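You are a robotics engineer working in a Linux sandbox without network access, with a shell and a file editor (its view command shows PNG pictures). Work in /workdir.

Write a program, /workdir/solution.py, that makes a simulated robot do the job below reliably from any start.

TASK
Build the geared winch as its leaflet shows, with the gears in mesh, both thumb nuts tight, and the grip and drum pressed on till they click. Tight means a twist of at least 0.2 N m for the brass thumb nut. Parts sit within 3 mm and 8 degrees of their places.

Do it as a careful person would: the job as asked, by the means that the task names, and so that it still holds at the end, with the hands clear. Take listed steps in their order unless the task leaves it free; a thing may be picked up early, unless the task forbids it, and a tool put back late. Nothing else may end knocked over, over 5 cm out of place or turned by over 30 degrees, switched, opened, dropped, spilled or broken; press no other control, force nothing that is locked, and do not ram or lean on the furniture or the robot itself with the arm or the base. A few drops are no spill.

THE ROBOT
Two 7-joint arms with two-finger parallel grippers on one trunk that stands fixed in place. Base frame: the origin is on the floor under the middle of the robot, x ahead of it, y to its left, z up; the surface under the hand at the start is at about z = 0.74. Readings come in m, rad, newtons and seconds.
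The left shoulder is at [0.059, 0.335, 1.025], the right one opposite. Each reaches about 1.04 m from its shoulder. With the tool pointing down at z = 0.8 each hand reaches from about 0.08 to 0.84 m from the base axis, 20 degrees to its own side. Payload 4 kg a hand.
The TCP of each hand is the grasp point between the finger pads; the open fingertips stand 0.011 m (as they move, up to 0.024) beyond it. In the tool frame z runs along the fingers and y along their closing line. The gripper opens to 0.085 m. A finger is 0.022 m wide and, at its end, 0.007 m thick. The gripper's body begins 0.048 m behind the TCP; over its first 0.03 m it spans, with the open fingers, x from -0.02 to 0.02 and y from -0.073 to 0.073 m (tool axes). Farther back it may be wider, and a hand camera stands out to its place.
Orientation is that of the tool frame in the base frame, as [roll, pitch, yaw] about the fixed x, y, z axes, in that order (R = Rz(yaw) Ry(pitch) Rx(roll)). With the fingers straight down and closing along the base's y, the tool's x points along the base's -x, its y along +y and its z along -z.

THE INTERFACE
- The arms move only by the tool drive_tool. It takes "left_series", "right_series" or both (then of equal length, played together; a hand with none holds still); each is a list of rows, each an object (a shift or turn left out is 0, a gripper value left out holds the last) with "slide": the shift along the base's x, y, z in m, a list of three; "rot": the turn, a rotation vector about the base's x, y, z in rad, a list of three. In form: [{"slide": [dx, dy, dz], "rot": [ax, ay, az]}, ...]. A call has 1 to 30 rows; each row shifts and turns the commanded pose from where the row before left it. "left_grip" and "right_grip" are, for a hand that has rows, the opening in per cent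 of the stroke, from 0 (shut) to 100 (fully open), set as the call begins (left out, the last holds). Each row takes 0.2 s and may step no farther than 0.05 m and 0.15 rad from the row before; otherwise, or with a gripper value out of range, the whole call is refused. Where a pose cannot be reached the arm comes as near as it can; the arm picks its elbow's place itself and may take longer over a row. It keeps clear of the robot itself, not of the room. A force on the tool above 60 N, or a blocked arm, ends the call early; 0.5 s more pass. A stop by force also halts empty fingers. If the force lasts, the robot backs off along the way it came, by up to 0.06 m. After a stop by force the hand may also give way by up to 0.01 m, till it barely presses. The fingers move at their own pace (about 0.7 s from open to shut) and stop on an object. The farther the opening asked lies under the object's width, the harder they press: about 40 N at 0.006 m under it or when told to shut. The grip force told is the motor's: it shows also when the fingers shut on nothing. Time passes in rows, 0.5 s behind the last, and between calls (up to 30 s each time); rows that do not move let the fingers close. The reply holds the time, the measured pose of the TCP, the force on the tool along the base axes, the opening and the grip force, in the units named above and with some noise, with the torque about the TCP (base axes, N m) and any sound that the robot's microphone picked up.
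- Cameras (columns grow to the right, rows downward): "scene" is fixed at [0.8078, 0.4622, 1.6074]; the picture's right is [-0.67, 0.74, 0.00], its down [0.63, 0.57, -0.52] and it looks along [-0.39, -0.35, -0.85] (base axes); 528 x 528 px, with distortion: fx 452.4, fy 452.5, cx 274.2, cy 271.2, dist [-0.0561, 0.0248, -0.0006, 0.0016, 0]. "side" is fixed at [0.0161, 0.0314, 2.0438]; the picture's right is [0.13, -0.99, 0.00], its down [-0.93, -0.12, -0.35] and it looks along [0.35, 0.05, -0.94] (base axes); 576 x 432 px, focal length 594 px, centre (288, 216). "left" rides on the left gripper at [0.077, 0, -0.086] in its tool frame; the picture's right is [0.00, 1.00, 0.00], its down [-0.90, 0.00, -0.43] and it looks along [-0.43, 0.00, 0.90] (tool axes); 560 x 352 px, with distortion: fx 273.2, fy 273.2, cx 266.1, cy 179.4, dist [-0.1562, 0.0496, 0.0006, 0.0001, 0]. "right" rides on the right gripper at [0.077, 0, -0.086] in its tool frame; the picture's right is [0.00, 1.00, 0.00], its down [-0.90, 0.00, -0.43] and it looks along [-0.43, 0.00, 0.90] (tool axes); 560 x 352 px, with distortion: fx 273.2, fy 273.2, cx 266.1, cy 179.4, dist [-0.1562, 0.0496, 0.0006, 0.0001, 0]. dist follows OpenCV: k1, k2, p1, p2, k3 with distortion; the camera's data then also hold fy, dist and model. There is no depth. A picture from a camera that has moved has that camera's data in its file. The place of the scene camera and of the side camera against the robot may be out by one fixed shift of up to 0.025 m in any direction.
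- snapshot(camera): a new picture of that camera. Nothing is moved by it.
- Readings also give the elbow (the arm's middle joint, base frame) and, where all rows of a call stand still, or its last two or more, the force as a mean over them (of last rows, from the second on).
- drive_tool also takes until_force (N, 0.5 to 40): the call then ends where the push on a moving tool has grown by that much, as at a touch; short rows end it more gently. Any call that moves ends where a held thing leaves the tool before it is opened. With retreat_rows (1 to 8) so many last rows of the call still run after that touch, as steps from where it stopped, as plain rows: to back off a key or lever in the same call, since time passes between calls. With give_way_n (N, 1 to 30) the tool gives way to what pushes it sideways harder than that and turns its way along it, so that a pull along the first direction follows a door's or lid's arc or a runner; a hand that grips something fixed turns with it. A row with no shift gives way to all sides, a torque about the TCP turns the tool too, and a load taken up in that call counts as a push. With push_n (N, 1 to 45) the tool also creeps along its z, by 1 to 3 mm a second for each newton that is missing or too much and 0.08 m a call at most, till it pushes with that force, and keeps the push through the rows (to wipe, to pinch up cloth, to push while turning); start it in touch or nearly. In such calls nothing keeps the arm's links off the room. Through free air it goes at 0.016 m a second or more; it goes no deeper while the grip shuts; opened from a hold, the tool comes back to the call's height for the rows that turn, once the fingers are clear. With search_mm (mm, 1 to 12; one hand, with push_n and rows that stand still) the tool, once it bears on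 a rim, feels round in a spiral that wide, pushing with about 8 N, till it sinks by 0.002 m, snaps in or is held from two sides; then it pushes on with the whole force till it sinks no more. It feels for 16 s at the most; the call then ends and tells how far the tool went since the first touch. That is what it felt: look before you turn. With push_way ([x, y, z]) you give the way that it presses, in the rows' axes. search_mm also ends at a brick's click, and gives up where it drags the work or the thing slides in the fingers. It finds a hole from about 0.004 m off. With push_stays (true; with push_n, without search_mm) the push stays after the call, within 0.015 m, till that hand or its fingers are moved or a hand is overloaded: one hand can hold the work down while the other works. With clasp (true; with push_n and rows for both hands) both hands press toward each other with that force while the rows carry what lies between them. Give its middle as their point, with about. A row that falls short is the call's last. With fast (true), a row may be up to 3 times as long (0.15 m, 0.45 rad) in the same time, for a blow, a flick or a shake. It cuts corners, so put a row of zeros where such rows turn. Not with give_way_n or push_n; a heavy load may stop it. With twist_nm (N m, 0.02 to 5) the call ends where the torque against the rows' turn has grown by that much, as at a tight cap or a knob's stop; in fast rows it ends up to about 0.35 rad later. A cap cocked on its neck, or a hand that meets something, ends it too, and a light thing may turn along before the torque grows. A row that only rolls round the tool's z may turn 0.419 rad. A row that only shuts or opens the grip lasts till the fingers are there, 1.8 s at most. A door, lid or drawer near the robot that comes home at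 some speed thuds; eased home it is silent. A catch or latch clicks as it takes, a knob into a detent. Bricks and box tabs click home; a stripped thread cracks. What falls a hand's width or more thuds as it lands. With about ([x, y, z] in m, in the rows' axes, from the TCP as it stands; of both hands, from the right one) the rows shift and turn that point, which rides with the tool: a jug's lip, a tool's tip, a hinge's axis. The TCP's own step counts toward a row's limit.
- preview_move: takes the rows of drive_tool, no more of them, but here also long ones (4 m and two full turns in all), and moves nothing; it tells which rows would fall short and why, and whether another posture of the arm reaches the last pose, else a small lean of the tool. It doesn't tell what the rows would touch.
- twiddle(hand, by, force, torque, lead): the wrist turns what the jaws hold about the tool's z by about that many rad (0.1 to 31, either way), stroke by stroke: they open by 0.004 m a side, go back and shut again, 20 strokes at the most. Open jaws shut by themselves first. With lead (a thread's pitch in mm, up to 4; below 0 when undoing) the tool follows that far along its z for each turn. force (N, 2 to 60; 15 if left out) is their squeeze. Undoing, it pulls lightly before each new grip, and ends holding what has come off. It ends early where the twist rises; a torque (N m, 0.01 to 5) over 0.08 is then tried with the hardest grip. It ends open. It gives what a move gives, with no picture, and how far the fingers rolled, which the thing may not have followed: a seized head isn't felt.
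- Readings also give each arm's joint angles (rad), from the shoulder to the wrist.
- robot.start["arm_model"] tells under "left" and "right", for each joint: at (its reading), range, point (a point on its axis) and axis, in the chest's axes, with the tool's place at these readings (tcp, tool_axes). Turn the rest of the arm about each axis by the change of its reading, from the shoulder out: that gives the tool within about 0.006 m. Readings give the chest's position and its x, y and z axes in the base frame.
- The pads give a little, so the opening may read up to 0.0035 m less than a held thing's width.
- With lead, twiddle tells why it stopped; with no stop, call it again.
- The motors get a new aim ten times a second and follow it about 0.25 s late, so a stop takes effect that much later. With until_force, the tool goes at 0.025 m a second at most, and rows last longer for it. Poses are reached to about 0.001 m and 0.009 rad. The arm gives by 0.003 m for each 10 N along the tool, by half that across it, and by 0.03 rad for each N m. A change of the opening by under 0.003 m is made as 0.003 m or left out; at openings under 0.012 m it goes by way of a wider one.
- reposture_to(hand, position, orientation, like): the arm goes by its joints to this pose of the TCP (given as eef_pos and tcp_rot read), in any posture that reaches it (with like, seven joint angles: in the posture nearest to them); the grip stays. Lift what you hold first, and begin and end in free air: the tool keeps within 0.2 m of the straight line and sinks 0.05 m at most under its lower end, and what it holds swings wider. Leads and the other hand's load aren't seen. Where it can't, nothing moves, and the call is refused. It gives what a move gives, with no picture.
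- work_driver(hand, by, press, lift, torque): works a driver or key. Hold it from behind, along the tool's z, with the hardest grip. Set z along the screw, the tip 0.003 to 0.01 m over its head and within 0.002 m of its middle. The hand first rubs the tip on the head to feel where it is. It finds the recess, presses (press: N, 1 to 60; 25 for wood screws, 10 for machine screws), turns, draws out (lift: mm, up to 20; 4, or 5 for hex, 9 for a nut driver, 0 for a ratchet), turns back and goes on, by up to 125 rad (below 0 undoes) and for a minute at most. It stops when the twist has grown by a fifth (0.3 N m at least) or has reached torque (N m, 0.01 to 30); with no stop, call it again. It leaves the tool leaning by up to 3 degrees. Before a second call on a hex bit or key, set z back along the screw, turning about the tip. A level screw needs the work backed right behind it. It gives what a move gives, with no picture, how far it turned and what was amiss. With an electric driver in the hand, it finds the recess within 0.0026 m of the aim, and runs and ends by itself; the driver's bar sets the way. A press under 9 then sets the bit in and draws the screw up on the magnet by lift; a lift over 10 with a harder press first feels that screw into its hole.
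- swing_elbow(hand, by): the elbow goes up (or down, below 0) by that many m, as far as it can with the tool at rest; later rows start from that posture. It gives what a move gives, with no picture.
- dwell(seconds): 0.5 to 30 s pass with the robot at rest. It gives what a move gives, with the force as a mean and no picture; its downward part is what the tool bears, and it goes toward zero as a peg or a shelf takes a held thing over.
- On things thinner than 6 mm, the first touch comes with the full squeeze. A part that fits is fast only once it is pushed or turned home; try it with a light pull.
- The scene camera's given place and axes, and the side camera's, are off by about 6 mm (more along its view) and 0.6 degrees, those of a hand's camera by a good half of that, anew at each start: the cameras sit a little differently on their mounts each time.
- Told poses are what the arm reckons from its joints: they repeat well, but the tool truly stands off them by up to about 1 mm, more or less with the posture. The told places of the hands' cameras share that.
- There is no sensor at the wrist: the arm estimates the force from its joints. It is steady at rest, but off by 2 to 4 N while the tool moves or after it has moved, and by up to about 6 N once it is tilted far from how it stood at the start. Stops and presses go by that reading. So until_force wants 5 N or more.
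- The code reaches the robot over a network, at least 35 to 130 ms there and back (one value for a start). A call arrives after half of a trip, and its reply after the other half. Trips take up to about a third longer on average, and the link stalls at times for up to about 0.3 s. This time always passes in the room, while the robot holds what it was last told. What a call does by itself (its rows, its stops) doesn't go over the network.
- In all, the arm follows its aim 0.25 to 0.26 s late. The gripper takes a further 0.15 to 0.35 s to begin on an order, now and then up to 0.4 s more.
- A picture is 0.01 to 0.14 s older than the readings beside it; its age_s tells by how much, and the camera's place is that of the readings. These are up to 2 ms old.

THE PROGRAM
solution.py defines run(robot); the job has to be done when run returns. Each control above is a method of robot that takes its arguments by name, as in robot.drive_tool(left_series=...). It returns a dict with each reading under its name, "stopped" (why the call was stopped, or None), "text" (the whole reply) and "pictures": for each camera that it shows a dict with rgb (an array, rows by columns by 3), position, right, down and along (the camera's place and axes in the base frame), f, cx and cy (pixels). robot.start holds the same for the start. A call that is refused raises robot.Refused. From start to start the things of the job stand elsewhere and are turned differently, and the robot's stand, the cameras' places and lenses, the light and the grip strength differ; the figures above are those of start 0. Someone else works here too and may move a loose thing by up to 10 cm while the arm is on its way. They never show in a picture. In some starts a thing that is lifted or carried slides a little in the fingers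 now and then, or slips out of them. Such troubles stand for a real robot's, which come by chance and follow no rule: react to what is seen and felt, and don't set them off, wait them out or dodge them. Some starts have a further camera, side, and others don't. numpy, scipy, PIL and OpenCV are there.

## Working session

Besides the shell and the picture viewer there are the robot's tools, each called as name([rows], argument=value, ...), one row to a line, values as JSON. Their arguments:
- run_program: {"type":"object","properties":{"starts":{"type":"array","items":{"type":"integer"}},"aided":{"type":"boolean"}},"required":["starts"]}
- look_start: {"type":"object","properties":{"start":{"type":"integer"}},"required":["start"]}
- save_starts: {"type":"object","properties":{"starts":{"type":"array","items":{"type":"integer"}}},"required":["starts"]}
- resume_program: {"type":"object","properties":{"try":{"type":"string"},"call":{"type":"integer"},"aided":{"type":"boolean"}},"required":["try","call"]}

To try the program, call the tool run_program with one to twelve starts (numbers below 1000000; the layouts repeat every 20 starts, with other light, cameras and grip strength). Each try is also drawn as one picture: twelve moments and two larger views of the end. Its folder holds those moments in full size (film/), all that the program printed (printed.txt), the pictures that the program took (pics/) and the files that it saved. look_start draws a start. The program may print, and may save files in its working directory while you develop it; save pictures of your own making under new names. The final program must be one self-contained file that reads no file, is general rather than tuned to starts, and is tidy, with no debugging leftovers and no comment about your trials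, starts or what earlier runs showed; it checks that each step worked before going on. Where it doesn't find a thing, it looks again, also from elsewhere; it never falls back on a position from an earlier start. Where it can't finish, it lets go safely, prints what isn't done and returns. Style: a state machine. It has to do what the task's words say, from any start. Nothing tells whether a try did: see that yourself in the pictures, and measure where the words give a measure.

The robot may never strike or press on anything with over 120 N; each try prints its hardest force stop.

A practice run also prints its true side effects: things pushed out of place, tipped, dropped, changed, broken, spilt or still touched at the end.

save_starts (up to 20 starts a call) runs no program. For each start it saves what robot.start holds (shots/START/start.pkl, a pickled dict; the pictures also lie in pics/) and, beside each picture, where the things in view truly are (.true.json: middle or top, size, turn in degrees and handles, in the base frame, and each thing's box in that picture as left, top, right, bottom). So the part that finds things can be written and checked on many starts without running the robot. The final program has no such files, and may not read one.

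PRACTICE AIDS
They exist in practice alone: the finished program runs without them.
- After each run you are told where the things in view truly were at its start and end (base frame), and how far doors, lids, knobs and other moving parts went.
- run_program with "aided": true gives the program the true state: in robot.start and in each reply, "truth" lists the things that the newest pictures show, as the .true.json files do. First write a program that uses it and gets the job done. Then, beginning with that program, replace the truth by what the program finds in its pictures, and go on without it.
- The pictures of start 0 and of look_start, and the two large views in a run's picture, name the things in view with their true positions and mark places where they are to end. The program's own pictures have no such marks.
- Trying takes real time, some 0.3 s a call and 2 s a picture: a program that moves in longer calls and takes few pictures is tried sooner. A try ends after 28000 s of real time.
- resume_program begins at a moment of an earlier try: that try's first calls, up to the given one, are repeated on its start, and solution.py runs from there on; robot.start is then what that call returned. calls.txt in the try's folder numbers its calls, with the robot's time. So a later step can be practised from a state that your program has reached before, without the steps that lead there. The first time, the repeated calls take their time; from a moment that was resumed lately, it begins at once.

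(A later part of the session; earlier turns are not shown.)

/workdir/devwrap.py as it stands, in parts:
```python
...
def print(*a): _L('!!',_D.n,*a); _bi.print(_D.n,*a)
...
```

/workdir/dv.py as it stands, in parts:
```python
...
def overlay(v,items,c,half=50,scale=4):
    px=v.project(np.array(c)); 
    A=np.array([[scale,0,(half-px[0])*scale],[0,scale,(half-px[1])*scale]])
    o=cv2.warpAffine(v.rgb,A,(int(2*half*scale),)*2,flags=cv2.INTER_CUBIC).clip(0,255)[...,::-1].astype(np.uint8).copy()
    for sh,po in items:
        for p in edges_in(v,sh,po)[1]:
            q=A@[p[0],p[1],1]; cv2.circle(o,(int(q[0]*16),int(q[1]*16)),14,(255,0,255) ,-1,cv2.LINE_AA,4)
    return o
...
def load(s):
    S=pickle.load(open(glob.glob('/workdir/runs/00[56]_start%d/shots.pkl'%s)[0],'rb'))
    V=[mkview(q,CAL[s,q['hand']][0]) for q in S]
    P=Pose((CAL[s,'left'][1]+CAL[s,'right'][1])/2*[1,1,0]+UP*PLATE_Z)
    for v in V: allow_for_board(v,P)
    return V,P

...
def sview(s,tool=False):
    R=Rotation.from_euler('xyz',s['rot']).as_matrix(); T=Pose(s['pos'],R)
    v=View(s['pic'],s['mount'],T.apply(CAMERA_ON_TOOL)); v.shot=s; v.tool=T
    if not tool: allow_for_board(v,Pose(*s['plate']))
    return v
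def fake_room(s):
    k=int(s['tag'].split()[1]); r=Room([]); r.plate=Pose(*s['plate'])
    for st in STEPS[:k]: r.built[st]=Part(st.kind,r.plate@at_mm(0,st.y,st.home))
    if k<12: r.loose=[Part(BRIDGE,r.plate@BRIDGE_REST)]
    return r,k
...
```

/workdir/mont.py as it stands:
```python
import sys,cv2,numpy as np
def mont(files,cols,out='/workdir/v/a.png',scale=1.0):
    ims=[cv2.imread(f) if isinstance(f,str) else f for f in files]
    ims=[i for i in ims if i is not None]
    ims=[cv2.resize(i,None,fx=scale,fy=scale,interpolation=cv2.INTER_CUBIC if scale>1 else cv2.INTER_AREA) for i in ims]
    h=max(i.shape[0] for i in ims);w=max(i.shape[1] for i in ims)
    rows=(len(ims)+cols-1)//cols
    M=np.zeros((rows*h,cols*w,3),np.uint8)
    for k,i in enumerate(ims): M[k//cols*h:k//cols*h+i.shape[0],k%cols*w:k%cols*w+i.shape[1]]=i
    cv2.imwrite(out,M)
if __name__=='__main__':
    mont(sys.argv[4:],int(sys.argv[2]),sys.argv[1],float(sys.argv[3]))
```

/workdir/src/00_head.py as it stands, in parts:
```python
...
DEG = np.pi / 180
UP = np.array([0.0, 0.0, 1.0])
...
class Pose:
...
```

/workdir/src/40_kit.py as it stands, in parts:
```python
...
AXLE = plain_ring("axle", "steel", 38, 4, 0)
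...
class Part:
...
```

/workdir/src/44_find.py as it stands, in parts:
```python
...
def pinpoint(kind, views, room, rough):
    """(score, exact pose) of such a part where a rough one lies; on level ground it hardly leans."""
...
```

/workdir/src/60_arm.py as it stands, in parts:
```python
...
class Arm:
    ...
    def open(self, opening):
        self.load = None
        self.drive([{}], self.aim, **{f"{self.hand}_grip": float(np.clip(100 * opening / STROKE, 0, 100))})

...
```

```bash
cd /workdir && cat src/80_machine.py
```

```text
# ---------------------------------------------------------------- the state machine

SETBACKS_PER_STEP = 16
PUT_DOWNS_PER_STEP = 8
FEEL = 8  # N: the push that ends a guarded move
TUG = 18  # N: the pull that ends a lift
NUT_TORQUE = 0.35
NUT_LEAD = 1.25


class State(Enum):
    ORIENT = auto()
    CALIBRATE = auto()
    SURVEY = auto()
    LOCATE = auto()
    PICK = auto()
    CARRY = auto()
    LOWER = auto()
    PUT_BY = auto()
    INSPECT = auto()
    SCREW = auto()
    PRESS = auto()
    NEXT = auto()
    RETRIEVE = auto()
    RECOVER = auto()
    FINISH = auto()
    END = auto()


class Builder:
    """Each state is the method of its name, and returns the next state."""

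    def __init__(self, robot):
        self.robot = robot
        self.arms = [Arm(robot, hand) for hand in HANDS]
        self.room = Room(self.arms)
        self.todo = list(STEPS)
        self.surveys = 0  # how many were made since a part was last picked
        self.first_sight = {}  # for each arm, the poses and views of the first survey
        self.part = None  # the loose part to be picked
        self.trouble = None
        self.opening = STROKE  # the opening with which the fingers come and go
        self.place = None  # how the hand is to stand when it lets go over the seat
        self.let_go = 0.0  # how far above its rest the part was let go
        self.begin_step()

    def begin_step(self):
        self.setbacks = self.put_downs = 0
        self.decoys = []  # places where the step's part was looked for in vain
        self.perched = False  # whether the part hangs on its peg above its seat
        self.fastened = False
        for arm in self.arms:
            arm.clicks = 0

    def run(self):
        state = State.ORIENT
        while state is not State.END:
            try:
                state = getattr(self, state.name.lower())()
            except (Setback, self.robot.Refused) as trouble:
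                print(f"{state.name}: {trouble}")
                self.trouble = trouble
                self.setbacks += 1
                if self.setbacks > SETBACKS_PER_STEP:
                    state = State.FINISH
                else:
                    state = State.RETRIEVE if isinstance(trouble, Loss) else State.RECOVER

    # -------------------------------------------------------------- moves that several states make

    @property
    def step(self):
        return self.todo[0]

    @property
    def clicked(self):
        return any(arm.clicks for arm in self.arms)

    def travel(self, goal):
        """Swing to a pose; where there is no way, or the arm refuses it, rise and try a higher one."""
        arm = self.arm
        for lowest in (0, 4, 5):
            with suppress(self.robot.Refused):
                if stops := self.room.route(arm, goal, lowest):
                    for stop in stops:
                        arm.swing(stop)
                    return
            arm.glide(arm.aim.shifted(UP * np.clip(arm.home.pos[2] - arm.aim.pos[2], 0, 0.08)))
        raise Setback(f"the {arm.hand} arm has no free way")

    def park(self):
        if np.linalg.norm(self.arm.pose.pos - self.arm.home.pos) > 5 * MM:
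            self.travel(self.arm.home)

    def use(self, arm):
        """Work with this arm, the other one parked."""
        self.arm = next(other for other in self.arms if other is not arm)
        self.park()
        self.arm = arm

    def withdraw(self, way=UP):
        """Go straight into free air, far enough for the fingers to open; a part that is stuck is given up."""
        arm = self.arm
        goal = self.room.clear_of_all(arm, arm.aim, way, np.concatenate([arm.points, finger_points(0.0, STROKE)]))
        if not arm.load:
            arm.glide(goal)
        elif not arm.glide(goal, 5 * MM, until_force=TUG):
            arm.lose("is stuck")
        if np.linalg.norm(arm.pose.pos - goal.pos) > 3.5 * MM:
            arm.glide(goal)

    def look_from(self, poses):
        if self.arm.reading("opening") < STROKE - 3 * MM:
            self.arm.open(STROKE)
        views = []
        for pose in filter(None, poses):
            self.travel(pose)
            views.append(self.arm.look())
            allow_for_board(views[-1], self.room.plate)
        return views

    def seat(self):
        """The step's goal; a wheel is turned so that its gaps meet the teeth of the gear before it."""
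        step, plate, heading = self.step, self.arm.plate, 0.0
        if step.meshes:
            heading = -(self.room.built[STEPS[STEPS.index(step) - 1]].pose.heading - plate.heading) / 2
        return Seat((plate @ at_mm(0, step.y, step.rest)).spun(heading), range(0, 360, 180 if step.kind is BRIDGE else 15),
                    (step.entry - step.rest) * MM)

    def stand_over(self, height, opening):
        """Bring a hand, pointing down, over the step's peg; returns the pose with the fingertips at a height (mm)."""
        planner, found = Planner(self.room, self.room.built[self.step]), {}
        for arm in self.arms:
            point = arm.plate.apply(np.array([0, self.step.y, height]) * MM)
            tools = [Pose(point + UP * fingertip(opening), pointing_down(yaw * DEG)) for yaw in range(0, 360, 30)]
            cost = np.linalg.norm(arm.kinematics.shoulder - point) - 0.1 * (arm is self.arm)
            found[arm] = planner.best(arm, [Choice(tool, cost + 0.2 * (1 - tool.rot[0, 0])) for tool in tools],
                                      finger_points(opening, opening))
        arm = min(found, key=lambda arm: found[arm].cost)
        if found[arm].tool is None:
            raise Setback(f"no hand can stand over the {self.step.kind.name}")
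        self.use(arm)
        arm.open(opening)
        self.travel(self.room.clear_of_all(arm, found[arm].tool, UP, arm.points))
        return found[arm].tool

    # -------------------------------------------------------------- getting to know the bench

    def orient(self):
        """Find the base plate: in the first pictures, or else from above the bench."""
        def views():
            yield from (View(self.robot.start["pictures"][hand]) for hand in HANDS if not self.setbacks)
            for arm, y in product(self.arms, (0.1, -0.1)):
                self.use(arm)
                yield from self.look_from([Pose([0.46, y * arm.side, 0.98], pointing_down(arm.side * 90 * DEG))])

        plate = next(filter(None, map(find_plate, views())), None)
        if plate is None:
            raise Setback("the base plate is not to be seen")
        self.room.plate = Pose([*plate.pos[:2], PLATE_Z], turn(UP * plate.heading))
        return State.CALIBRATE

    def calibrate(self):
        """Measure how each camera sits on its hand, and where the plate is, from the plate's holes."""
        shots = [(30, 0.16, 180, 0), (30, 0.09, 180, 0), (80, 0.09, 180, 0), (-30, 0.09, 180, 20),
                 (30, 0.09, 90, 0), (0, 0.09, 270, 0), (0, 0.09, 270, -25)]
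        for arm in self.arms:
            self.use(arm)
            views = self.look_from([self.room.viewpoint(arm, self.room.plate.apply([-20 * MM, y * MM * arm.side, 0]),
                                                        back, yaw * arm.side, pitch) for y, back, yaw, pitch in shots])
            mount, plate, miss = calibrate(views, self.room.plate)
            if miss > 0.6:
                raise Setback(f"the {arm.hand} camera's pictures of the plate don't agree")
            arm.mount, arm.plate = mount, plate
        self.room.plate = Pose([*np.mean([arm.plate.pos[:2] for arm in self.arms], 0), PLATE_Z], plate.rot)
        self.room.loose = [Part(AXLE, self.room.plate @ slot) for slot in RACK_SLOTS]
        self.room.loose.append(Part(BRIDGE, self.room.plate @ BRIDGE_REST))
        return State.SURVEY

    def survey(self):
        """Find the leaflet and the loose parts: from where the bench was first seen, and by turns from elsewhere."""
        room, views = self.room, []
        x, skew = ((-30, 0), (-80, 20), (-30, 0), (10, -20))[self.surveys % 4]
        self.surveys += 1
        for arm in sorted(self.arms, key=lambda arm: arm is not self.arm):
            self.use(arm)
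            poses = [room.viewpoint(arm, room.plate.apply([x * MM, y * MM * arm.side, 0]), 0.2, (yaw + skew) * arm.side)
                     for y, yaw in ((110, 270), (330, 270), (330, 90), (110, 90))]
            poses, before = (poses, []) if skew else self.first_sight.get(arm, (poses, []))
            now = self.look_from(poses)
            self.first_sight.setdefault(arm, (poses, now))
            for view, earlier in zip(now, before):
                view.compare(earlier, board_grid(room.plate))
            views += now
        room.leaflet = find_leaflet(views, room.plate) or room.leaflet
        room.loose = [part for part in room.loose if part.kind in (AXLE, BRIDGE)]
        wanted = Counter(step.kind for step in self.todo) - Counter(part.kind for part in room.loose)
        seen = [(self.discounted(score, part), part) for kind in wanted for score, part in sightings(kind, views, room)]
        room.loose += likeliest(list(wanted.elements()), seen)
        return State.LOCATE

    def discounted(self, score, part):
        """A sighting ranks the lower, the more often the step's part was sought there in vain."""
        failures = sum(part.kind is self.step.kind and part.distance(decoy) < 15 * MM for decoy in self.decoys)
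        return FAINT + (score - FAINT) / 4**failures

    # -------------------------------------------------------------- one part

    def drawback(self, arm, part):
        """How ill an arm suits the taking of a part to its seat."""
        grasp = Planner(self.room, part).plan(arm, part, self.seat())
        return (grasp.cost if grasp else 20) + 3 * part.distance(arm.kinematics.shoulder) - 0.4 * (arm is self.arm)

    def locate(self):
        """Look closely at the step's part."""
        room, kind = self.room, self.step.kind
        rough = min((part for part in room.loose if part.kind is kind), default=None,
                    key=lambda part: part.distance(self.seat().pose.pos))
        if rough is None:
            raise Setback(f"no {kind.name} is to be seen")
        self.use(min(self.arms, key=lambda arm: self.drawback(arm, rough)))
        poses = room.viewpoints(self.arm, rough.middle, 0.09)
        if len(poses) < 2:
            raise Setback(f"the {kind.name} is out of reach")
        views = self.look_from(poses[:2])
        score, pose = identify(rough, views, room, {step.kind for step in self.todo})
        if score > FAINT and (score < CLEAR or pose.tilt > 2 * DEG):
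            views += self.look_from(poses[2:])
            score, pose = identify(Part(kind, pose), views, room, {step.kind for step in self.todo})
        if score < FAIR:
            room.forget(rough)
            self.decoys.append(rough.middle)
            raise Setback(f"the {kind.name} is not where it was")
        rough.pose, self.part = pose, rough
        return State.PICK

    def choose_grasp(self):
        """A grasp that serves the seat, or else one with which the part can be put by."""
        planner = Planner(self.room, self.part)
        for goal in [self.seat(), *self.room.resting_places(self.part.kind, self.part.middle)]:
            for arm in sorted(self.arms, key=lambda arm: arm is not self.arm):
                if grasp := planner.plan(arm, self.part, goal):
                    return arm, grasp
        raise Setback(f"there is no way to take the {self.part.kind.name}")

    def pick(self):
        part, self.perched = self.part, False
        arm, grasp = self.choose_grasp()
        self.use(arm)
        tool, self.opening = grasp.tool, grasp.opening
        arm.open(self.opening)
        self.travel(self.room.clear_of_all(arm, tool, -tool.axis, arm.points))
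        arm.glide(tool, 5 * MM, until_force=FEEL)
        arrived = np.linalg.norm(arm.pose.pos - tool.pos) < 2.5 * MM
        if arrived:
            arm.shut()
        if not (arrived and arm.grips(grasp.waist)):
            arm.open(self.opening)
            self.withdraw(-tool.axis)
            self.decoys.append(part.middle)
            if part in self.room.loose and not self.room.is_racked(part):
                self.room.forget(part)
            raise Setback(f"the fingers did not get the {part.kind.name}")
        held = Pose(arm.pose.pos, tool.rot).inverse() @ part.pose
        if part.kind.reversible and held.axis[2] > 0:
            held = held @ Pose(UP * part.kind.shape.height, turn([np.pi, 0, 0]))
        self.room.forget(part)
        arm.load = Load(part.kind, held.shifted(Part(part.kind, held).middle * [0, -1, 0]), grasp)
        self.surveys = 0
        self.withdraw()
        return State.CARRY

    def carry(self):
        """Bring the part over its seat, if the grasp allows that."""
        arm, seat = self.arm, self.seat()
        self.place = Planner(self.room).place(arm, arm.load, seat)
        if self.place.tool is None:
            return State.PUT_BY
        self.travel(self.room.clear_of_all(arm, self.place.tool.shifted(UP * (seat.depth - self.place.drop)), UP, arm.points))
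        return State.LOWER

    def lower(self):
        """Let the part down onto its peg or into its hole, feeling for the way where it sticks, and let go."""
        arm, load, seat = self.arm, self.arm.load, self.seat()
        target, depth = self.place.tool @ load.pose, seat.depth - self.place.drop
        twists = [0.012, -0.012] if load.kind is BRIDGE else [4 * DEG, -4 * DEG, 7.5 * DEG] * self.step.meshes
        twist, searched = 0.0, False

        def tool(height):
            return target.spun(twist).shifted(UP * height) @ load.pose.inverse()

        def short():
            return (arm.pose @ load.pose).pos[2] - target.pos[2]

        if arm.glide(tool(depth + 3 * MM), 5 * MM, until_force=FEEL):
            arm.glide(tool(-MM), 2.5 * MM, until_force=FEEL)
        while 1.5 * MM < short() < depth + 12 * MM:
            if short() > depth - 3 * MM and not searched:
                arm.push_down(10, search_mm=4)
                target, searched = Pose([*(arm.pose @ load.pose).pos[:2], target.pos[2]], target.rot), True
            elif twists:
                twist = twists.pop(0)
                arm.glide(tool(short() + 2 * MM))
            else:
                break
            if short() > 1.5 * MM:
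                arm.glide(tool(-MM), 2.5 * MM, until_force=FEEL)
        if short() > max(depth - 3 * MM, 1.5 * MM) and not self.clicked:
            raise Setback(f"the {load.kind.name} does not go down")
        self.let_go = short() + self.place.drop
        self.room.built[self.step] = Part(load.kind, Pose(seat.pose.pos, turn(UP * (arm.pose @ load.pose).heading)))
        arm.open(self.opening)
        self.withdraw()
        return State.INSPECT

    def put_by(self):
        """Set the part down in a free place, to take it up afresh."""
        arm, load, planner = self.arm, self.arm.load, Planner(self.room)
        choices = [planner.place(arm, load, goal) for goal in self.room.resting_places(load.kind, arm.pose.pos)]
        tool = min(choices, key=lambda choice: choice.cost).tool
        if tool is None:
            raise Setback(f"there is no way to put the {load.kind.name} down")
        self.travel(self.room.clear_of_all(arm, tool, UP, arm.points))
        if arm.glide(tool.shifted(UP * 10 * MM), 5 * MM, until_force=FEEL):
            arm.glide(tool.shifted(-UP * 2 * MM), 1.5 * MM, until_force=6)
        self.room.loose.append(Part(load.kind, tool @ load.pose))
        arm.open(self.opening)
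        self.withdraw()
        self.put_downs += 1
        return State.LOCATE if self.put_downs <= PUT_DOWNS_PER_STEP else State.FINISH

    def inspect(self):
        """See from both sides of the plate that the part sits where it belongs."""
        step, room = self.step, self.room
        part = room.built[step]
        seat = Pose(self.seat().pose.pos, part.pose.rot)
        views = self.look_from([
            next(filter(None, (room.viewpoint(self.arm, part.middle, 0.08, yaw * self.arm.side, pitch)
                               for pitch, yaw in product((-15, 0), yaws))), None)
            for yaws in ((180, 150, 210, 120, 240), (30, 330, 60, 300, 90, 270))])
        score, pose = find_on_peg(step, views, seat, self.let_go + 2 * MM)
        part.pose = Pose([*seat.pos[:2], pose.pos[2]], turn(UP * pose.heading))
        if score < FAIR:
            room.forget(part)
            raise Setback(f"the {step.kind.name} is not on its seat")
        if step.fastening and not self.fastened:
            return State[step.fastening.upper()]
        if pose.pos[2] - self.arm.plate.pos[2] > (step.home + 4) * MM:
            self.part, self.fastened, self.perched = part, False, not step.fastening
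            raise Setback(f"the {step.kind.name} sits too high")
        return State.NEXT

    def screw(self):
        """Run the nut down until a further turn at full torque no longer moves it."""
        tool = self.stand_over(self.step.home + 5, 38 * MM)
        arm = self.arm
        for _ in range(7):
            arm.glide(Pose(tool.pos, arm.aim.rot), 5 * MM, until_force=FEEL)
            reply = self.robot.twiddle(hand=arm.hand, by=31, force=20, torque=NUT_TORQUE, lead=NUT_LEAD)
            arm.note(reply)
            rolled = re.search(r"fingers rolled: (-?[\d.]+)", reply["text"])
            if "torque" in (reply["stopped"] or "") and rolled and float(rolled[1]) < 0.3:
                self.fastened = True
                self.withdraw()
                return State.INSPECT
        raise Setback("the thumb nut does not come tight")

    def press(self):
        """Press on the part with shut fingers, harder and harder, until it clicks."""
        kind = self.step.kind
        tool = self.stand_over(self.step.rest + kind.shape.height / MM, 0.0)
        arm = self.arm
        arm.glide(tool.shifted(-UP * 3 * MM), 2.5 * MM, until_force=6)
        for force in (18, 27, 36, 45):
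            arm.push_down(force)
            if self.clicked:
                self.fastened = True
                self.withdraw()
                return State.INSPECT
        raise Setback(f"the {kind.name} does not click")

    def next(self):
        self.todo.pop(0)
        self.begin_step()
        return State.LOCATE if self.todo else State.FINISH

    # -------------------------------------------------------------- setbacks and the end

    def retrieve(self):
        """A part that was lost over its seat, or over the place it was taken from, is first looked for there."""
        lost, seat = self.trouble.part, self.seat()
        if lost.distance(seat.pose.pos) < 15 * MM:
            self.part, self.let_go = Part(lost.kind, seat.pose), seat.depth
            if lost.kind is AXLE:  # only a grip tells whether it stands in its hole or lies across it
                self.room.loose.append(self.part)
                self.perched = True
            else:
                self.room.built[self.step] = self.part
        elif lost.distance(self.part.middle) < 15 * MM:
            self.room.loose.append(self.part)
        return State.RECOVER

    def recover(self):
        """Get the hand clear and take up the work at the right place."""
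        arm = self.arm
        if self.arms[-1].plate is None:
            return State.ORIENT
        if not arm.load and arm.reading("opening") < self.opening - 3 * MM:
            arm.open(self.opening)
        self.withdraw()
        if arm.load:
            return State.PUT_BY
        if self.perched:
            return State.PICK
        if self.step in self.room.built:
            return State.INSPECT
        return State.SURVEY if len(self.room.loose) < len(self.todo) else State.LOCATE

    def finish(self):
        """Put down whatever is held, take the hands away and tell what is left."""
        try:
            if self.arm.load:
                self.arm.glide(Pose([*self.arm.aim.pos[:2], TABLE_Z], self.arm.aim.rot), 5 * MM, until_force=FEEL)
                self.arm.open(self.opening)
            self.withdraw()
            self.park()
        except (Setback, self.robot.Refused) as trouble:
            print(f"FINISH: {trouble}")
        print("Not done: " + ", ".join(step.kind.name for step in self.todo) if self.todo else "The winch is built.")
        return State.END


def run(robot):
    Builder(robot).run()
```

```bash
cd /workdir && cat dv.py t_reg.py; cat mock.py | head -80; cat mm.sh
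```

```text
import glob,pickle,sys
for f in sorted(glob.glob('/workdir/src/[0-8]*.py')): exec(compile(open(f).read(),f,'exec'))
from mont import mont
np.set_printoptions(precision=3,suppress=True,linewidth=200)
def mkview(s,mount):
    R=Rotation.from_euler('xyz',s['rot']).as_matrix()
    v=View(s['pic'],mount,np.array(s['pos'])+R@[0.077,0,-0.086]); v.shot=s; return v
def ortho(v,c,half,res,grid=10,U=(0,-1,0),W=(-1,0,0)):
    a=np.arange(-half[0],half[0],res); b=np.arange(-half[1],half[1],res)
    A,B=np.meshgrid(a,b); X=np.array(c)+A[...,None]*MM*np.array(U)+B[...,None]*MM*np.array(W)
    px=v.project(X); o=cv2.remap(v.rgb,px.astype(np.float32),None,cv2.INTER_CUBIC).clip(0,255)[...,::-1].astype(np.uint8).copy()
    for g in np.arange(-600,600,grid):
      for h in np.arange(-600,600,grid):
        if abs(g)<half[0] and abs(h)<half[1]: cv2.circle(o,(int(round((g+half[0])/res)),int(round((h+half[1])/res))),1,(255,0,255) if g and h else (255,255,0),-1)
    return o
def overlay(v,items,c,half=50,scale=4):
    px=v.project(np.array(c)); 
    A=np.array([[scale,0,(half-px[0])*scale],[0,scale,(half-px[1])*scale]])
    o=cv2.warpAffine(v.rgb,A,(int(2*half*scale),)*2,flags=cv2.INTER_CUBIC).clip(0,255)[...,::-1].astype(np.uint8).copy()
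    for sh,po in items:
        for p in edges_in(v,sh,po)[1]:
            q=A@[p[0],p[1],1]; cv2.circle(o,(int(q[0]*16),int(q[1]*16)),14,(255,0,255) ,-1,cv2.LINE_AA,4)
    return o
TT=pickle.load(open('/workdir/truth.pkl','rb')); CAL=pickle.load(open('/workdir/cal.pkl','rb'))
STARTS=[22,24,26,27,28,29,30,31,32,35,36,37]
def load(s):
    S=pickle.load(open(glob.glob('/workdir/runs/00[56]_start%d/shots.pkl'%s)[0],'rb'))
    V=[mkview(q,CAL[s,q['hand']][0]) for q in S]
    P=Pose((CAL[s,'left'][1]+CAL[s,'right'][1])/2*[1,1,0]+UP*PLATE_Z)
    for v in V: allow_for_board(v,P)
    return V,P

KN={'short spacer':SHORT_SPACER,'tall spacer':TALL_SPACER,'red drive pinion':PINION,'green double gear':GREEN_GEAR,'blue double gear':BLUE_GEAR,'yellow output gear':OUTPUT_GEAR,'bridge pillar':PILLAR,'brass thumb nut':NUT,'red drive grip':GRIP,'yellow winding drum':DRUM,'steel axle':AXLE}
def mid(k,p): return p.apply(UP*k.shape.height/2)
def shots(run):
    S=[]
    for f in sorted(glob.glob('/workdir/runs/%s/shots[0-9]*.pkl'%run)): S+=pickle.load(open(f,'rb'))
    for s in S:
        if s['pic']['rgb'].ndim<3: s['pic']['rgb']=cv2.imdecode(s['pic']['rgb'],1)
    return S
def sview(s,tool=False):
    R=Rotation.from_euler('xyz',s['rot']).as_matrix(); T=Pose(s['pos'],R)
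    v=View(s['pic'],s['mount'],T.apply(CAMERA_ON_TOOL)); v.shot=s; v.tool=T
    if not tool: allow_for_board(v,Pose(*s['plate']))
    return v
def fake_room(s):
    k=int(s['tag'].split()[1]); r=Room([]); r.plate=Pose(*s['plate'])
    for st in STEPS[:k]: r.built[st]=Part(st.kind,r.plate@at_mm(0,st.y,st.home))
    if k<12: r.loose=[Part(BRIDGE,r.plate@BRIDGE_REST)]
    return r,k
def groups(S,state):
    G=[]
    for s in S:
        if s['tag'].startswith(state):
            if G and G[-1][-1]['tag']==s['tag'] and s['n']-G[-1][-1]['n']<=(9 if state!='survey' else 12): G[-1].append(s)
            else: G.append([s])
    return G
NK={v:k for k,v in KN.items()}; NK[BRIDGE]='winch bridge'
# regression of identify on all LOCATE groups. usage: t_reg.py part nparts glob...
exec(open('/workdir/dv.py').read())
import os,time
runs=sorted(os.path.basename(p) for g in sys.argv[3:] for p in glob.glob('/workdir/runs/'+g))[int(sys.argv[1])::int(sys.argv[2])]
res={};rng=np.random.default_rng(0)
for run in runs:
    for g in groups(shots(run),'locate'):
        room,k=fake_room(g[0]); kind=STEPS[k].kind
        if kind is AXLE or len(g) not in(2,4) or not g[0]['truth']: continue
        V=[sview(s) for s in g]; aim=V[0].tool.apply(UP*0.09)
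        T=[t for s in g for t in s['truth'] if t['name']==NK[kind]]
        if not T: continue
        t=min(T,key=lambda t:np.linalg.norm((t['centre']-aim)[:2])); c=np.array(t['centre'])
        if np.linalg.norm((c-aim)[:2])>0.025: continue
        rot=turn(UP*(t['yaw']+90)*DEG) if kind is BRIDGE else np.eye(3)
        rough=Part(kind,Pose(c+[*rng.normal(0,.002,2),0]-UP*kind.shape.height/2,rot))
        for vs in [V[:2],V][:len(V)//2]:
            sc,p=pinpoint(kind,vs,room,rough); e=(Part(kind,p).middle-c)*1e3; tl=p.tilt/DEG
            dt=min(abs(tl-t['tilt']),abs(180-tl-t['tilt']) if kind.reversible or kind is BRIDGE else 99)
            res.setdefault(kind.name,[]).append(sc)
            if abs(e).max()>2.2 or dt>4 or sc<.55: print(run,g[0]['n'],kind.name[:12],len(vs),'%.2f'%sc,e.round(1),'%.0f/%d'%(tl,t['tilt']),flush=True)
print({k[:8]:(len(v),round(float(min(v)),2)) for k,v in res.items()})
# offline dry run: ideal robot, perception replaced by truth. python mock.py layouts...
exec(open('/workdir/dv.py').read())
import time
class Refused(Exception): pass
class Mock:
    Refused=Refused
    def __init__(s,n):
        s.start=pickle.load(open('/workdir/shots/%d/start.pkl'%n,'rb')); s.r=dict(s.start); s.r['stopped']=None; s.r['text']=''; s.t=0; s.calls=Counter()
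        s.k={h:Kinematics(s.start['arm_model'][h],np.array(s.start['chest position'])) for h in HANDS}
    def pose(s,h): return Pose(s.r[h+'_eef_pos'],Rotation.from_euler('xyz',s.r[h+'_tcp_rot']).as_matrix())
    def put(s,h,p):
        s.r[h+'_eef_pos']=p.pos; s.r[h+'_tcp_rot']=Rotation.from_matrix(p.rot).as_euler('xyz'); j=s.k[h].solve(p,0)
        if j is not None: s.r[h+'_joint angles']=j
        return dict(s.r)
    def reposture_to(s,hand,position,orientation,like):
        s.t+=0.7+abs(np.array(like)-s.r[hand+'_joint angles']).max()*2.9; s.calls['r']+=1
        return s.put(hand,Pose(position,Rotation.from_euler('xyz',orientation).as_matrix()))
    def drive_tool(s,**k):
        h='left' if 'left_series' in k else 'right'; p=s.pose(h); s.t+=0.5+0.2*len(k[h+'_series']); s.calls['d']+=1; assert len(k[h+'_series'])<=30
        for r in k[h+'_series']:
            assert np.linalg.norm(r.get('slide',0))<=0.05 and np.linalg.norm(r.get('rot',0))<=0.419
            p=Pose(p.pos+r.get('slide',0),turn(r.get('rot',[0,0,0]))@p.rot)
        if h+'_grip' in k: s.r[h+'_opening']=k[h+'_grip']/100*0.085 or (s.B.opening-(0.012 if round(s.B.opening*1e3-12,1) in [w.width for w in s.B.part.kind.waists] else 0.007) if s.B.step not in s.B.room.built else 0)
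        r=s.put(h,p); r['text']='heard: snap' if 'push_n' in k else ''; return r
    def twiddle(s,**k): r=dict(s.r); r['stopped']='torque'; r['text']='fingers rolled: 0.0'; return r
    def snapshot(s,camera): s.calls['s']+=1; return s.start
def true_parts(n,P):
    out=[]
    for t in TT[n]:
        k=KN.get(t['name'])
        if k and k is not AXLE:
            c=np.array(t['centre']); rel=(P@BOARD_ON_PLATE).inverse().apply(c)[:2]; i=np.argmax(abs(rel)-BOARD.half); o=np.zeros(3); o[i]=np.sign(rel[i])
            rot=turn(np.cross(UP,o)*(t['tilt']%180)*DEG); out.append(Part(k,Pose(c-rot[:,2]*k.shape.height/2,rot)))
    spots=Room([]); spots.plate=P; spots.loose=out+[Part(BRIDGE,P@BRIDGE_REST)]
    return out+[Part(DRUM,Pose(spots.resting_places(DRUM,P.pos)[0].point))]
for n in map(int,sys.argv[1:]):
    b=[t for t in TT[n] if t['name']=='winch bridge'][0]['centre']; P=Pose([b[0]+0.13,b[1],PLATE_Z]); parts=true_parts(n,P)
    find_plate=lambda v:P; calibrate=lambda v,p:(np.zeros(6),P,0.1 if len(v)>=6 else 9); sightings=lambda *a:[]
    find_leaflet=lambda v,p:(P@at_mm(172,0,-23)); likeliest=lambda k,s:parts; identify=lambda r,*a:(1,r.pose); allow_for_board=lambda *a:0
    find_on_peg=lambda st,v,seat,h:(1 if len(v)==2 else 0,seat.shifted(UP*(st.home-st.rest)*MM*B.fastened)); find_in_hand=lambda l,v:(1,l.pose)
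    m=Mock(n); B=m.B=Builder(m); t0=time.time(); notes=[]
    _c=Builder.choose_grasp
    def cg(s):
        t=time.time(); a,g=_c(s); tool=g.tool
        if g.cost>1.3 or time.time()-t>3: notes.append('%s %s c%.1f lean%.0f tilt%.0f %.0fs'%(s.part.kind.name[:7],a.hand[0],g.cost,np.arccos(abs(tool.axis@s.part.pose.axis))/DEG,180-tool.tilt/DEG,time.time()-t))
        return a,g
    SETBACKS_PER_STEP=1
    _t=Builder.travel
    def tv(s,goal):
        try: _t(s,goal)
        except Setback:
            a=s.arm; f=lambda p:(p.pos,p.axis,a.joints_for(p),clearance(s.room.in_the_way(a),p.apply(a.points),0.1))
            print('  from',*f(a.aim),'\n  to',*f(goal)); raise
    Builder.travel=tv; Builder.choose_grasp=cg; B.run(); Builder.choose_grasp=_c; Builder.travel=_t
    print(n,'t%.0f'%m.t,dict(m.calls),'%.0fs'%(time.time()-t0),notes,flush=True)
cd /workdir; python mock.py 0 1 2 3 4 5 6 7 8 9 > /tmp/a0 2>&1 & python mock.py 10 11 12 13 14 15 16 17 18 19 > /tmp/a1 2>&1; wait; cat /tmp/a0 /tmp/a1 | grep -v "winch is built" | grep -v "\[\]$" | cut -c1-260
```

```bash
cd /workdir && cat > t_ax2.py <<'EOF'
exec(open('/workdir/dv.py').read())
D=pickle.load(open('/workdir/ax.pkl','rb'))
def dec(g):
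    out=[]
    for s in g:
        s=dict(s); s['pic']=dict(s['pic'])
        if s['pic']['rgb'].ndim<3: s['pic']['rgb']=cv2.imdecode(s['pic']['rgb'],1)
        out.append(s)
    return out
CL=[o for o in D if o[0]=='close']; SV=[o for o in D if o[0]=='survey']
EOF
cat > /tmp/a.py <<'EOF'
exec(open('/workdir/t_ax2.py').read())
ims=[];seen=set()
for i,(_,run,g,aim,L) in enumerate(CL):
    if L and L[0]['tilt'] in (0,180) and (run,tuple(L[0]['centre'])) not in seen:
        seen.add((run,tuple(L[0]['centre'])))
        V=[sview(s) for s in dec(g)]; room,k=fake_room(g[0]); c=np.array(L[0]['centre'])
        rough=Part(AXLE,Pose(c-UP*.019))
        sc,p=pinpoint(AXLE,V[:2],room,rough)
        print(i,run,len(V),'%.2f'%sc,((Part(AXLE,p).middle-c)*1e3).round(1),round(p.tilt/DEG), 'aim err',((aim-c)*1e3).round(0))
        ims+=[overlay(v,[(AXLE.shape,p)],c,50,2.4) for v in V[:2]]
mont(ims[:36],6)
EOF
python /tmp/a.py; cat mont.py
```

```text
0 016_start60 4 0.66 [  7.5 -13.4 -15. ] 90 aim err [ 1. -0.  0.]
1 016_start60 2 0.82 [-0.2  0.6 -0. ] 0 aim err [-0. -1.  0.]
7 016_start60 2 0.83 [ 0.8  0.2 -0. ] 0 aim err [ 0. -1. -0.]
10 016_start60 4 0.52 [ 0.1 -1.4  0. ] 0 aim err [0. 0. 0.]
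12 016_start61 4 0.46 [0.2 0.4 0. ] 0 aim err [-0. -0.  0.]
13 016_start61 4 0.39 [0.  0.9 0. ] 0 aim err [-0.  1.  0.]
23 016_start62 2 0.69 [-1.   1.5 -0. ] 0 aim err [-1.  1. -0.]
33 016_start63 2 0.46 [ 13.4  -0.7 -16. ] 90 aim err [  0. -12. -14.]
34 016_start63 2 0.19 [  0.2 -10.2  12. ] 90 aim err [ 1. -1.  0.]
38 016_start64 4 0.70 [-10.5  -3.1  -0.8] 13 aim err [  9. -16. -15.]
40 016_start64 4 0.62 [  8.4 -13.7 -15. ] 90 aim err [ 0. -0. -0.]
42 016_start64 2 0.67 [ 0.5  1.3 -0. ] 0 aim err [ 1.  1. -0.]
50 016_start65 2 0.66 [-1.   0.5 -0. ] 0 aim err [-1.  0. -0.]
62 016_start66 4 0.75 [  7.4 -13.8 -15. ] 90 aim err [-1. -0.  0.]
68 016_start68 2 0.69 [0.4 0.3 0. ] 0 aim err [-1. -0.  0.]
69 016_start68 2 0.73 [ 0.3 -0.3 -0. ] 0 aim err [-1.  1.  1.]
70 016_start68 2 0.61 [-0.3  0.4 -0. ] 0 aim err [-1.  1.  0.]
71 016_start69 4 0.52 [  7.  -12.8 -15. ] 90 aim err [ 11. -20. -15.]
76 016_start70 4 0.44 [-0.1  0.7 -0. ] 0 aim err [  9. -15. -15.]
88 016_start71 4 0.78 [  6.7 -14.4 -15. ] 90 aim err [-0. -1.  0.]
92 016_start71 4 0.53 [-0.9 -0.1  0. ] 0 aim err [-1. -0. -0.]
import sys,cv2,numpy as np
def mont(files,cols,out='/workdir/v/a.png',scale=1.0):
    ims=[cv2.imread(f) if isinstance(f,str) else f for f in files]
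    ims=[i for i in ims if i is not None]
    ims=[cv2.resize(i,None,fx=scale,fy=scale,interpolation=cv2.INTER_CUBIC if scale>1 else cv2.INTER_AREA) for i in ims]
    h=max(i.shape[0] for i in ims);w=max(i.shape[1] for i in ims)
    rows=(len(ims)+cols-1)//cols
    M=np.zeros((rows*h,cols*w,3),np.uint8)
    for k,i in enumerate(ims): M[k//cols*h:k//cols*h+i.shape[0],k%cols*w:k%cols*w+i.shape[1]]=i
    cv2.imwrite(out,M)
if __name__=='__main__':
    mont(sys.argv[4:],int(sys.argv[2]),sys.argv[1],float(sys.argv[3]))
```

View /workdir/v/a.png

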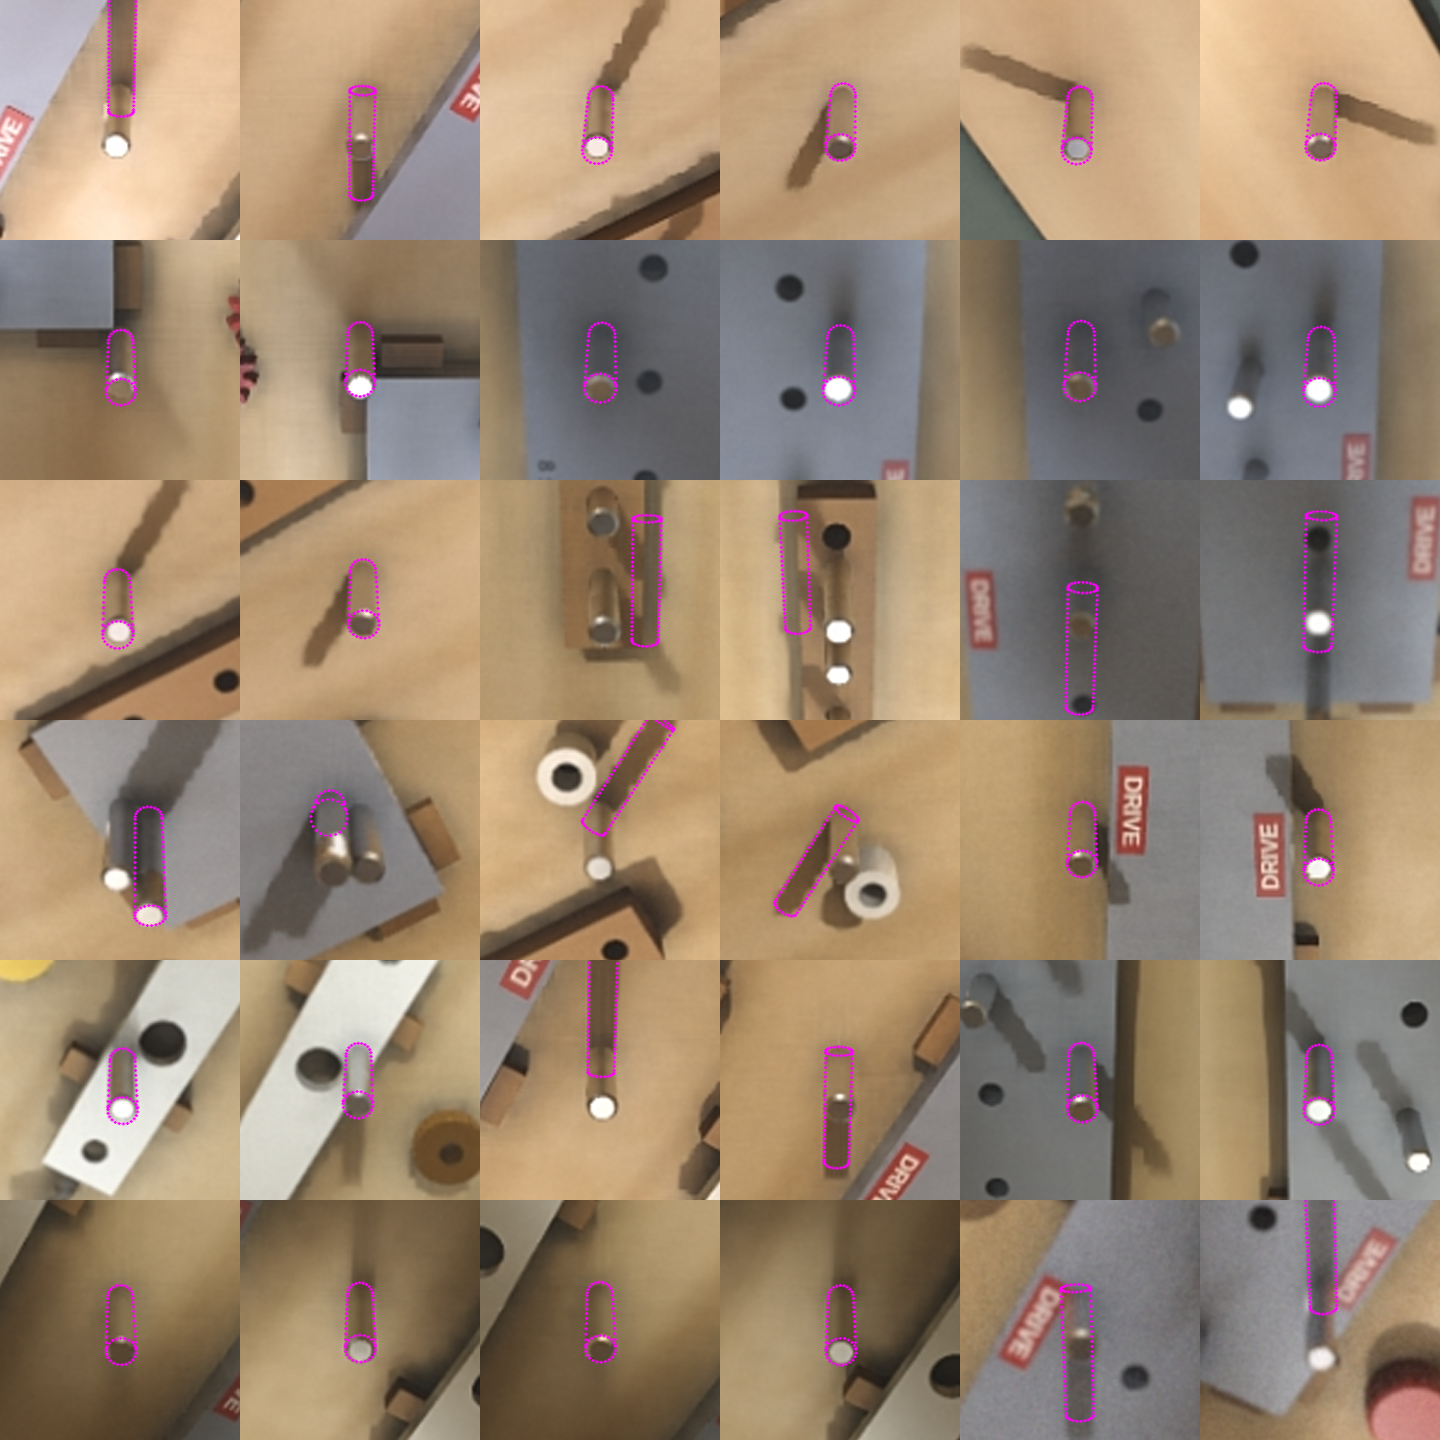

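```bash
cd /workdir && cat > /tmp/a.py <<'EOF'
exec(open('/workdir/t_ax2.py').read())
ims=[];seen=set()
for i,(_,run,g,aim,L) in enumerate(CL):
    if L and L[0]['tilt'] not in (0,180) and (run,tuple(np.round(L[0]['centre'],2))) not in seen:
        seen.add((run,tuple(np.round(L[0]['centre'],2))))
        V=[sview(s) for s in dec(g)]; room,k=fake_room(g[0]); c=np.array(L[0]['centre'])
        rough=Part(AXLE,Pose(c-UP*.019))
        sc,p=pinpoint(AXLE,V[:2],room,rough)
        print(i,run,len(V),'%.2f'%sc,((Part(AXLE,p).middle-c)*1e3).round(1),round(p.tilt/DEG),L[0]['tilt'], 'aim err',((aim-c)*1e3).round(0))
        ims+=[overlay(v,[],c,50,2.4) for v in V[:2]]
mont(ims[:36],6)
ims=[];seen=set()
for i,(_,run,g,aim,L) in enumerate(CL):
    if not L and (run,tuple(np.round(aim[:2]*40))) not in seen:
        seen.add((run,tuple(np.round(aim[:2]*40))))
        V=[sview(s) for s in dec(g)]; room,k=fake_room(g[0]); c=aim
        rough=Part(AXLE,Pose(c-UP*.019))
        sc,p=pinpoint(AXLE,V[:2],room,rough)
        print(i,'%.2f'%sc,round(p.tilt/DEG),end='; ')
        ims+=[overlay(v,[(AXLE.shape,p)],c,50,1.8) for v in V[:2]]
mont(ims[:64],8,'/workdir/v/b.png')
EOF
python /tmp/a.py
```

```text
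2 016_start60 8 0.65 [ 2.9 -3.6 -0. ] 90 90 aim err [ 5. -4.  0.]
3 016_start60 4 0.77 [ 0.3 -1.  -0. ] 90 90 aim err [-2.  3.  0.]
5 016_start60 4 0.65 [ 2.2 -3.2 -0. ] 90 90 aim err [-1.  5. -0.]
11 016_start61 4 0.32 [-1.3 -0.9 -0. ] 90 90 aim err [ 1.  1. -0.]
22 016_start62 4 0.58 [ 1.1  1.3 -0. ] 90 90 aim err [ 5. -4.  9.]
24 016_start62 4 0.61 [-0.8  0.6 -0. ] 90 90 aim err [-2.  0. -0.]
25 016_start62 4 0.72 [ 0.6 -0.5 -0. ] 90 90 aim err [ 1.  4. -0.]
32 016_start62 32 0.42 [-4.8 -2.1 -0. ] 90 90 aim err [ 2. -9.  0.]
37 016_start63 4 0.61 [-0.3 -2.2 -0. ] 90 90 aim err [2. 1. 0.]
45 016_start64 4 0.46 [-0.9 -0.9 -0. ] 90 90 aim err [-3. -2.  0.]
46 016_start64 4 0.81 [ 4.2 -1.3 -0. ] 90 90 aim err [ -7. -10.  22.]
47 016_start64 4 0.69 [ 0.3  0.5 -0. ] 90 90 aim err [-5. 18. 15.]
48 016_start65 4 0.53 [-1.6 -2.3 -0. ] 90 90 aim err [ 0. -6.  0.]
49 016_start65 4 0.55 [ 1.8 -0.8 -0. ] 90 90 aim err [  0. -16.  23.]
55 016_start65 2 0.47 [-6.2 11.   6.7] 18 65 aim err [ 7. -6. -7.]
61 016_start65 4 0.49 [ 5.6 13.9 -0. ] 90 90 aim err [-1. -4. -0.]
67 016_start68 4 0.89 [ 0.6 -2.6 -0. ] 90 90 aim err [ 7. -1.  0.]
77 016_start70 4 0.55 [ 2.4 -0.8 -0. ] 90 90 aim err [ 2. -3. -0.]
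81 016_start70 4 0.47 [ 1.  -0.7 -0. ] 90 90 aim err [-1. -3.  0.]
90 016_start71 4 0.73 [-0.2 -0.2 -0. ] 90 90 aim err [3. 3. 9.]
91 016_start71 4 0.92 [-0.5 -0.6 -0. ] 90 90 aim err [ 18. -16.  -1.]
8 0.35 90; 9 0.65 90; 14 0.60 90; 15 0.58 90; 16 0.52 90; 18 0.55 90; 19 0.28 90; 20 0.55 90; 26 0.36 0; 27 0.62 90; 28 0.56 90; 29 0.57 92; 30 0.37 90; 31 0.29 90; 35 0.57 91; 36 0.56 90; 41 0.43 90; 43 0.40 0; 51 0.41 0; 52 0.47 10; 53 0.37 28; 54 0.35 90; 56 0.31 90; 57 0.50 11; 58 0.29 90; 63 0.53 15; 64 0.63 90; 65 0.57 90; 66 0.56 0; 72 0.60 90; 73 0.46 0; 75 0.62 87; 78 0.57 75; 79 0.59 90; 80 0.35 90; 82 0.57 87; 83 0.23 90; 84 0.50 90; 85 0.24 90; 86 0.62 90; 89 0.61 90; 
```

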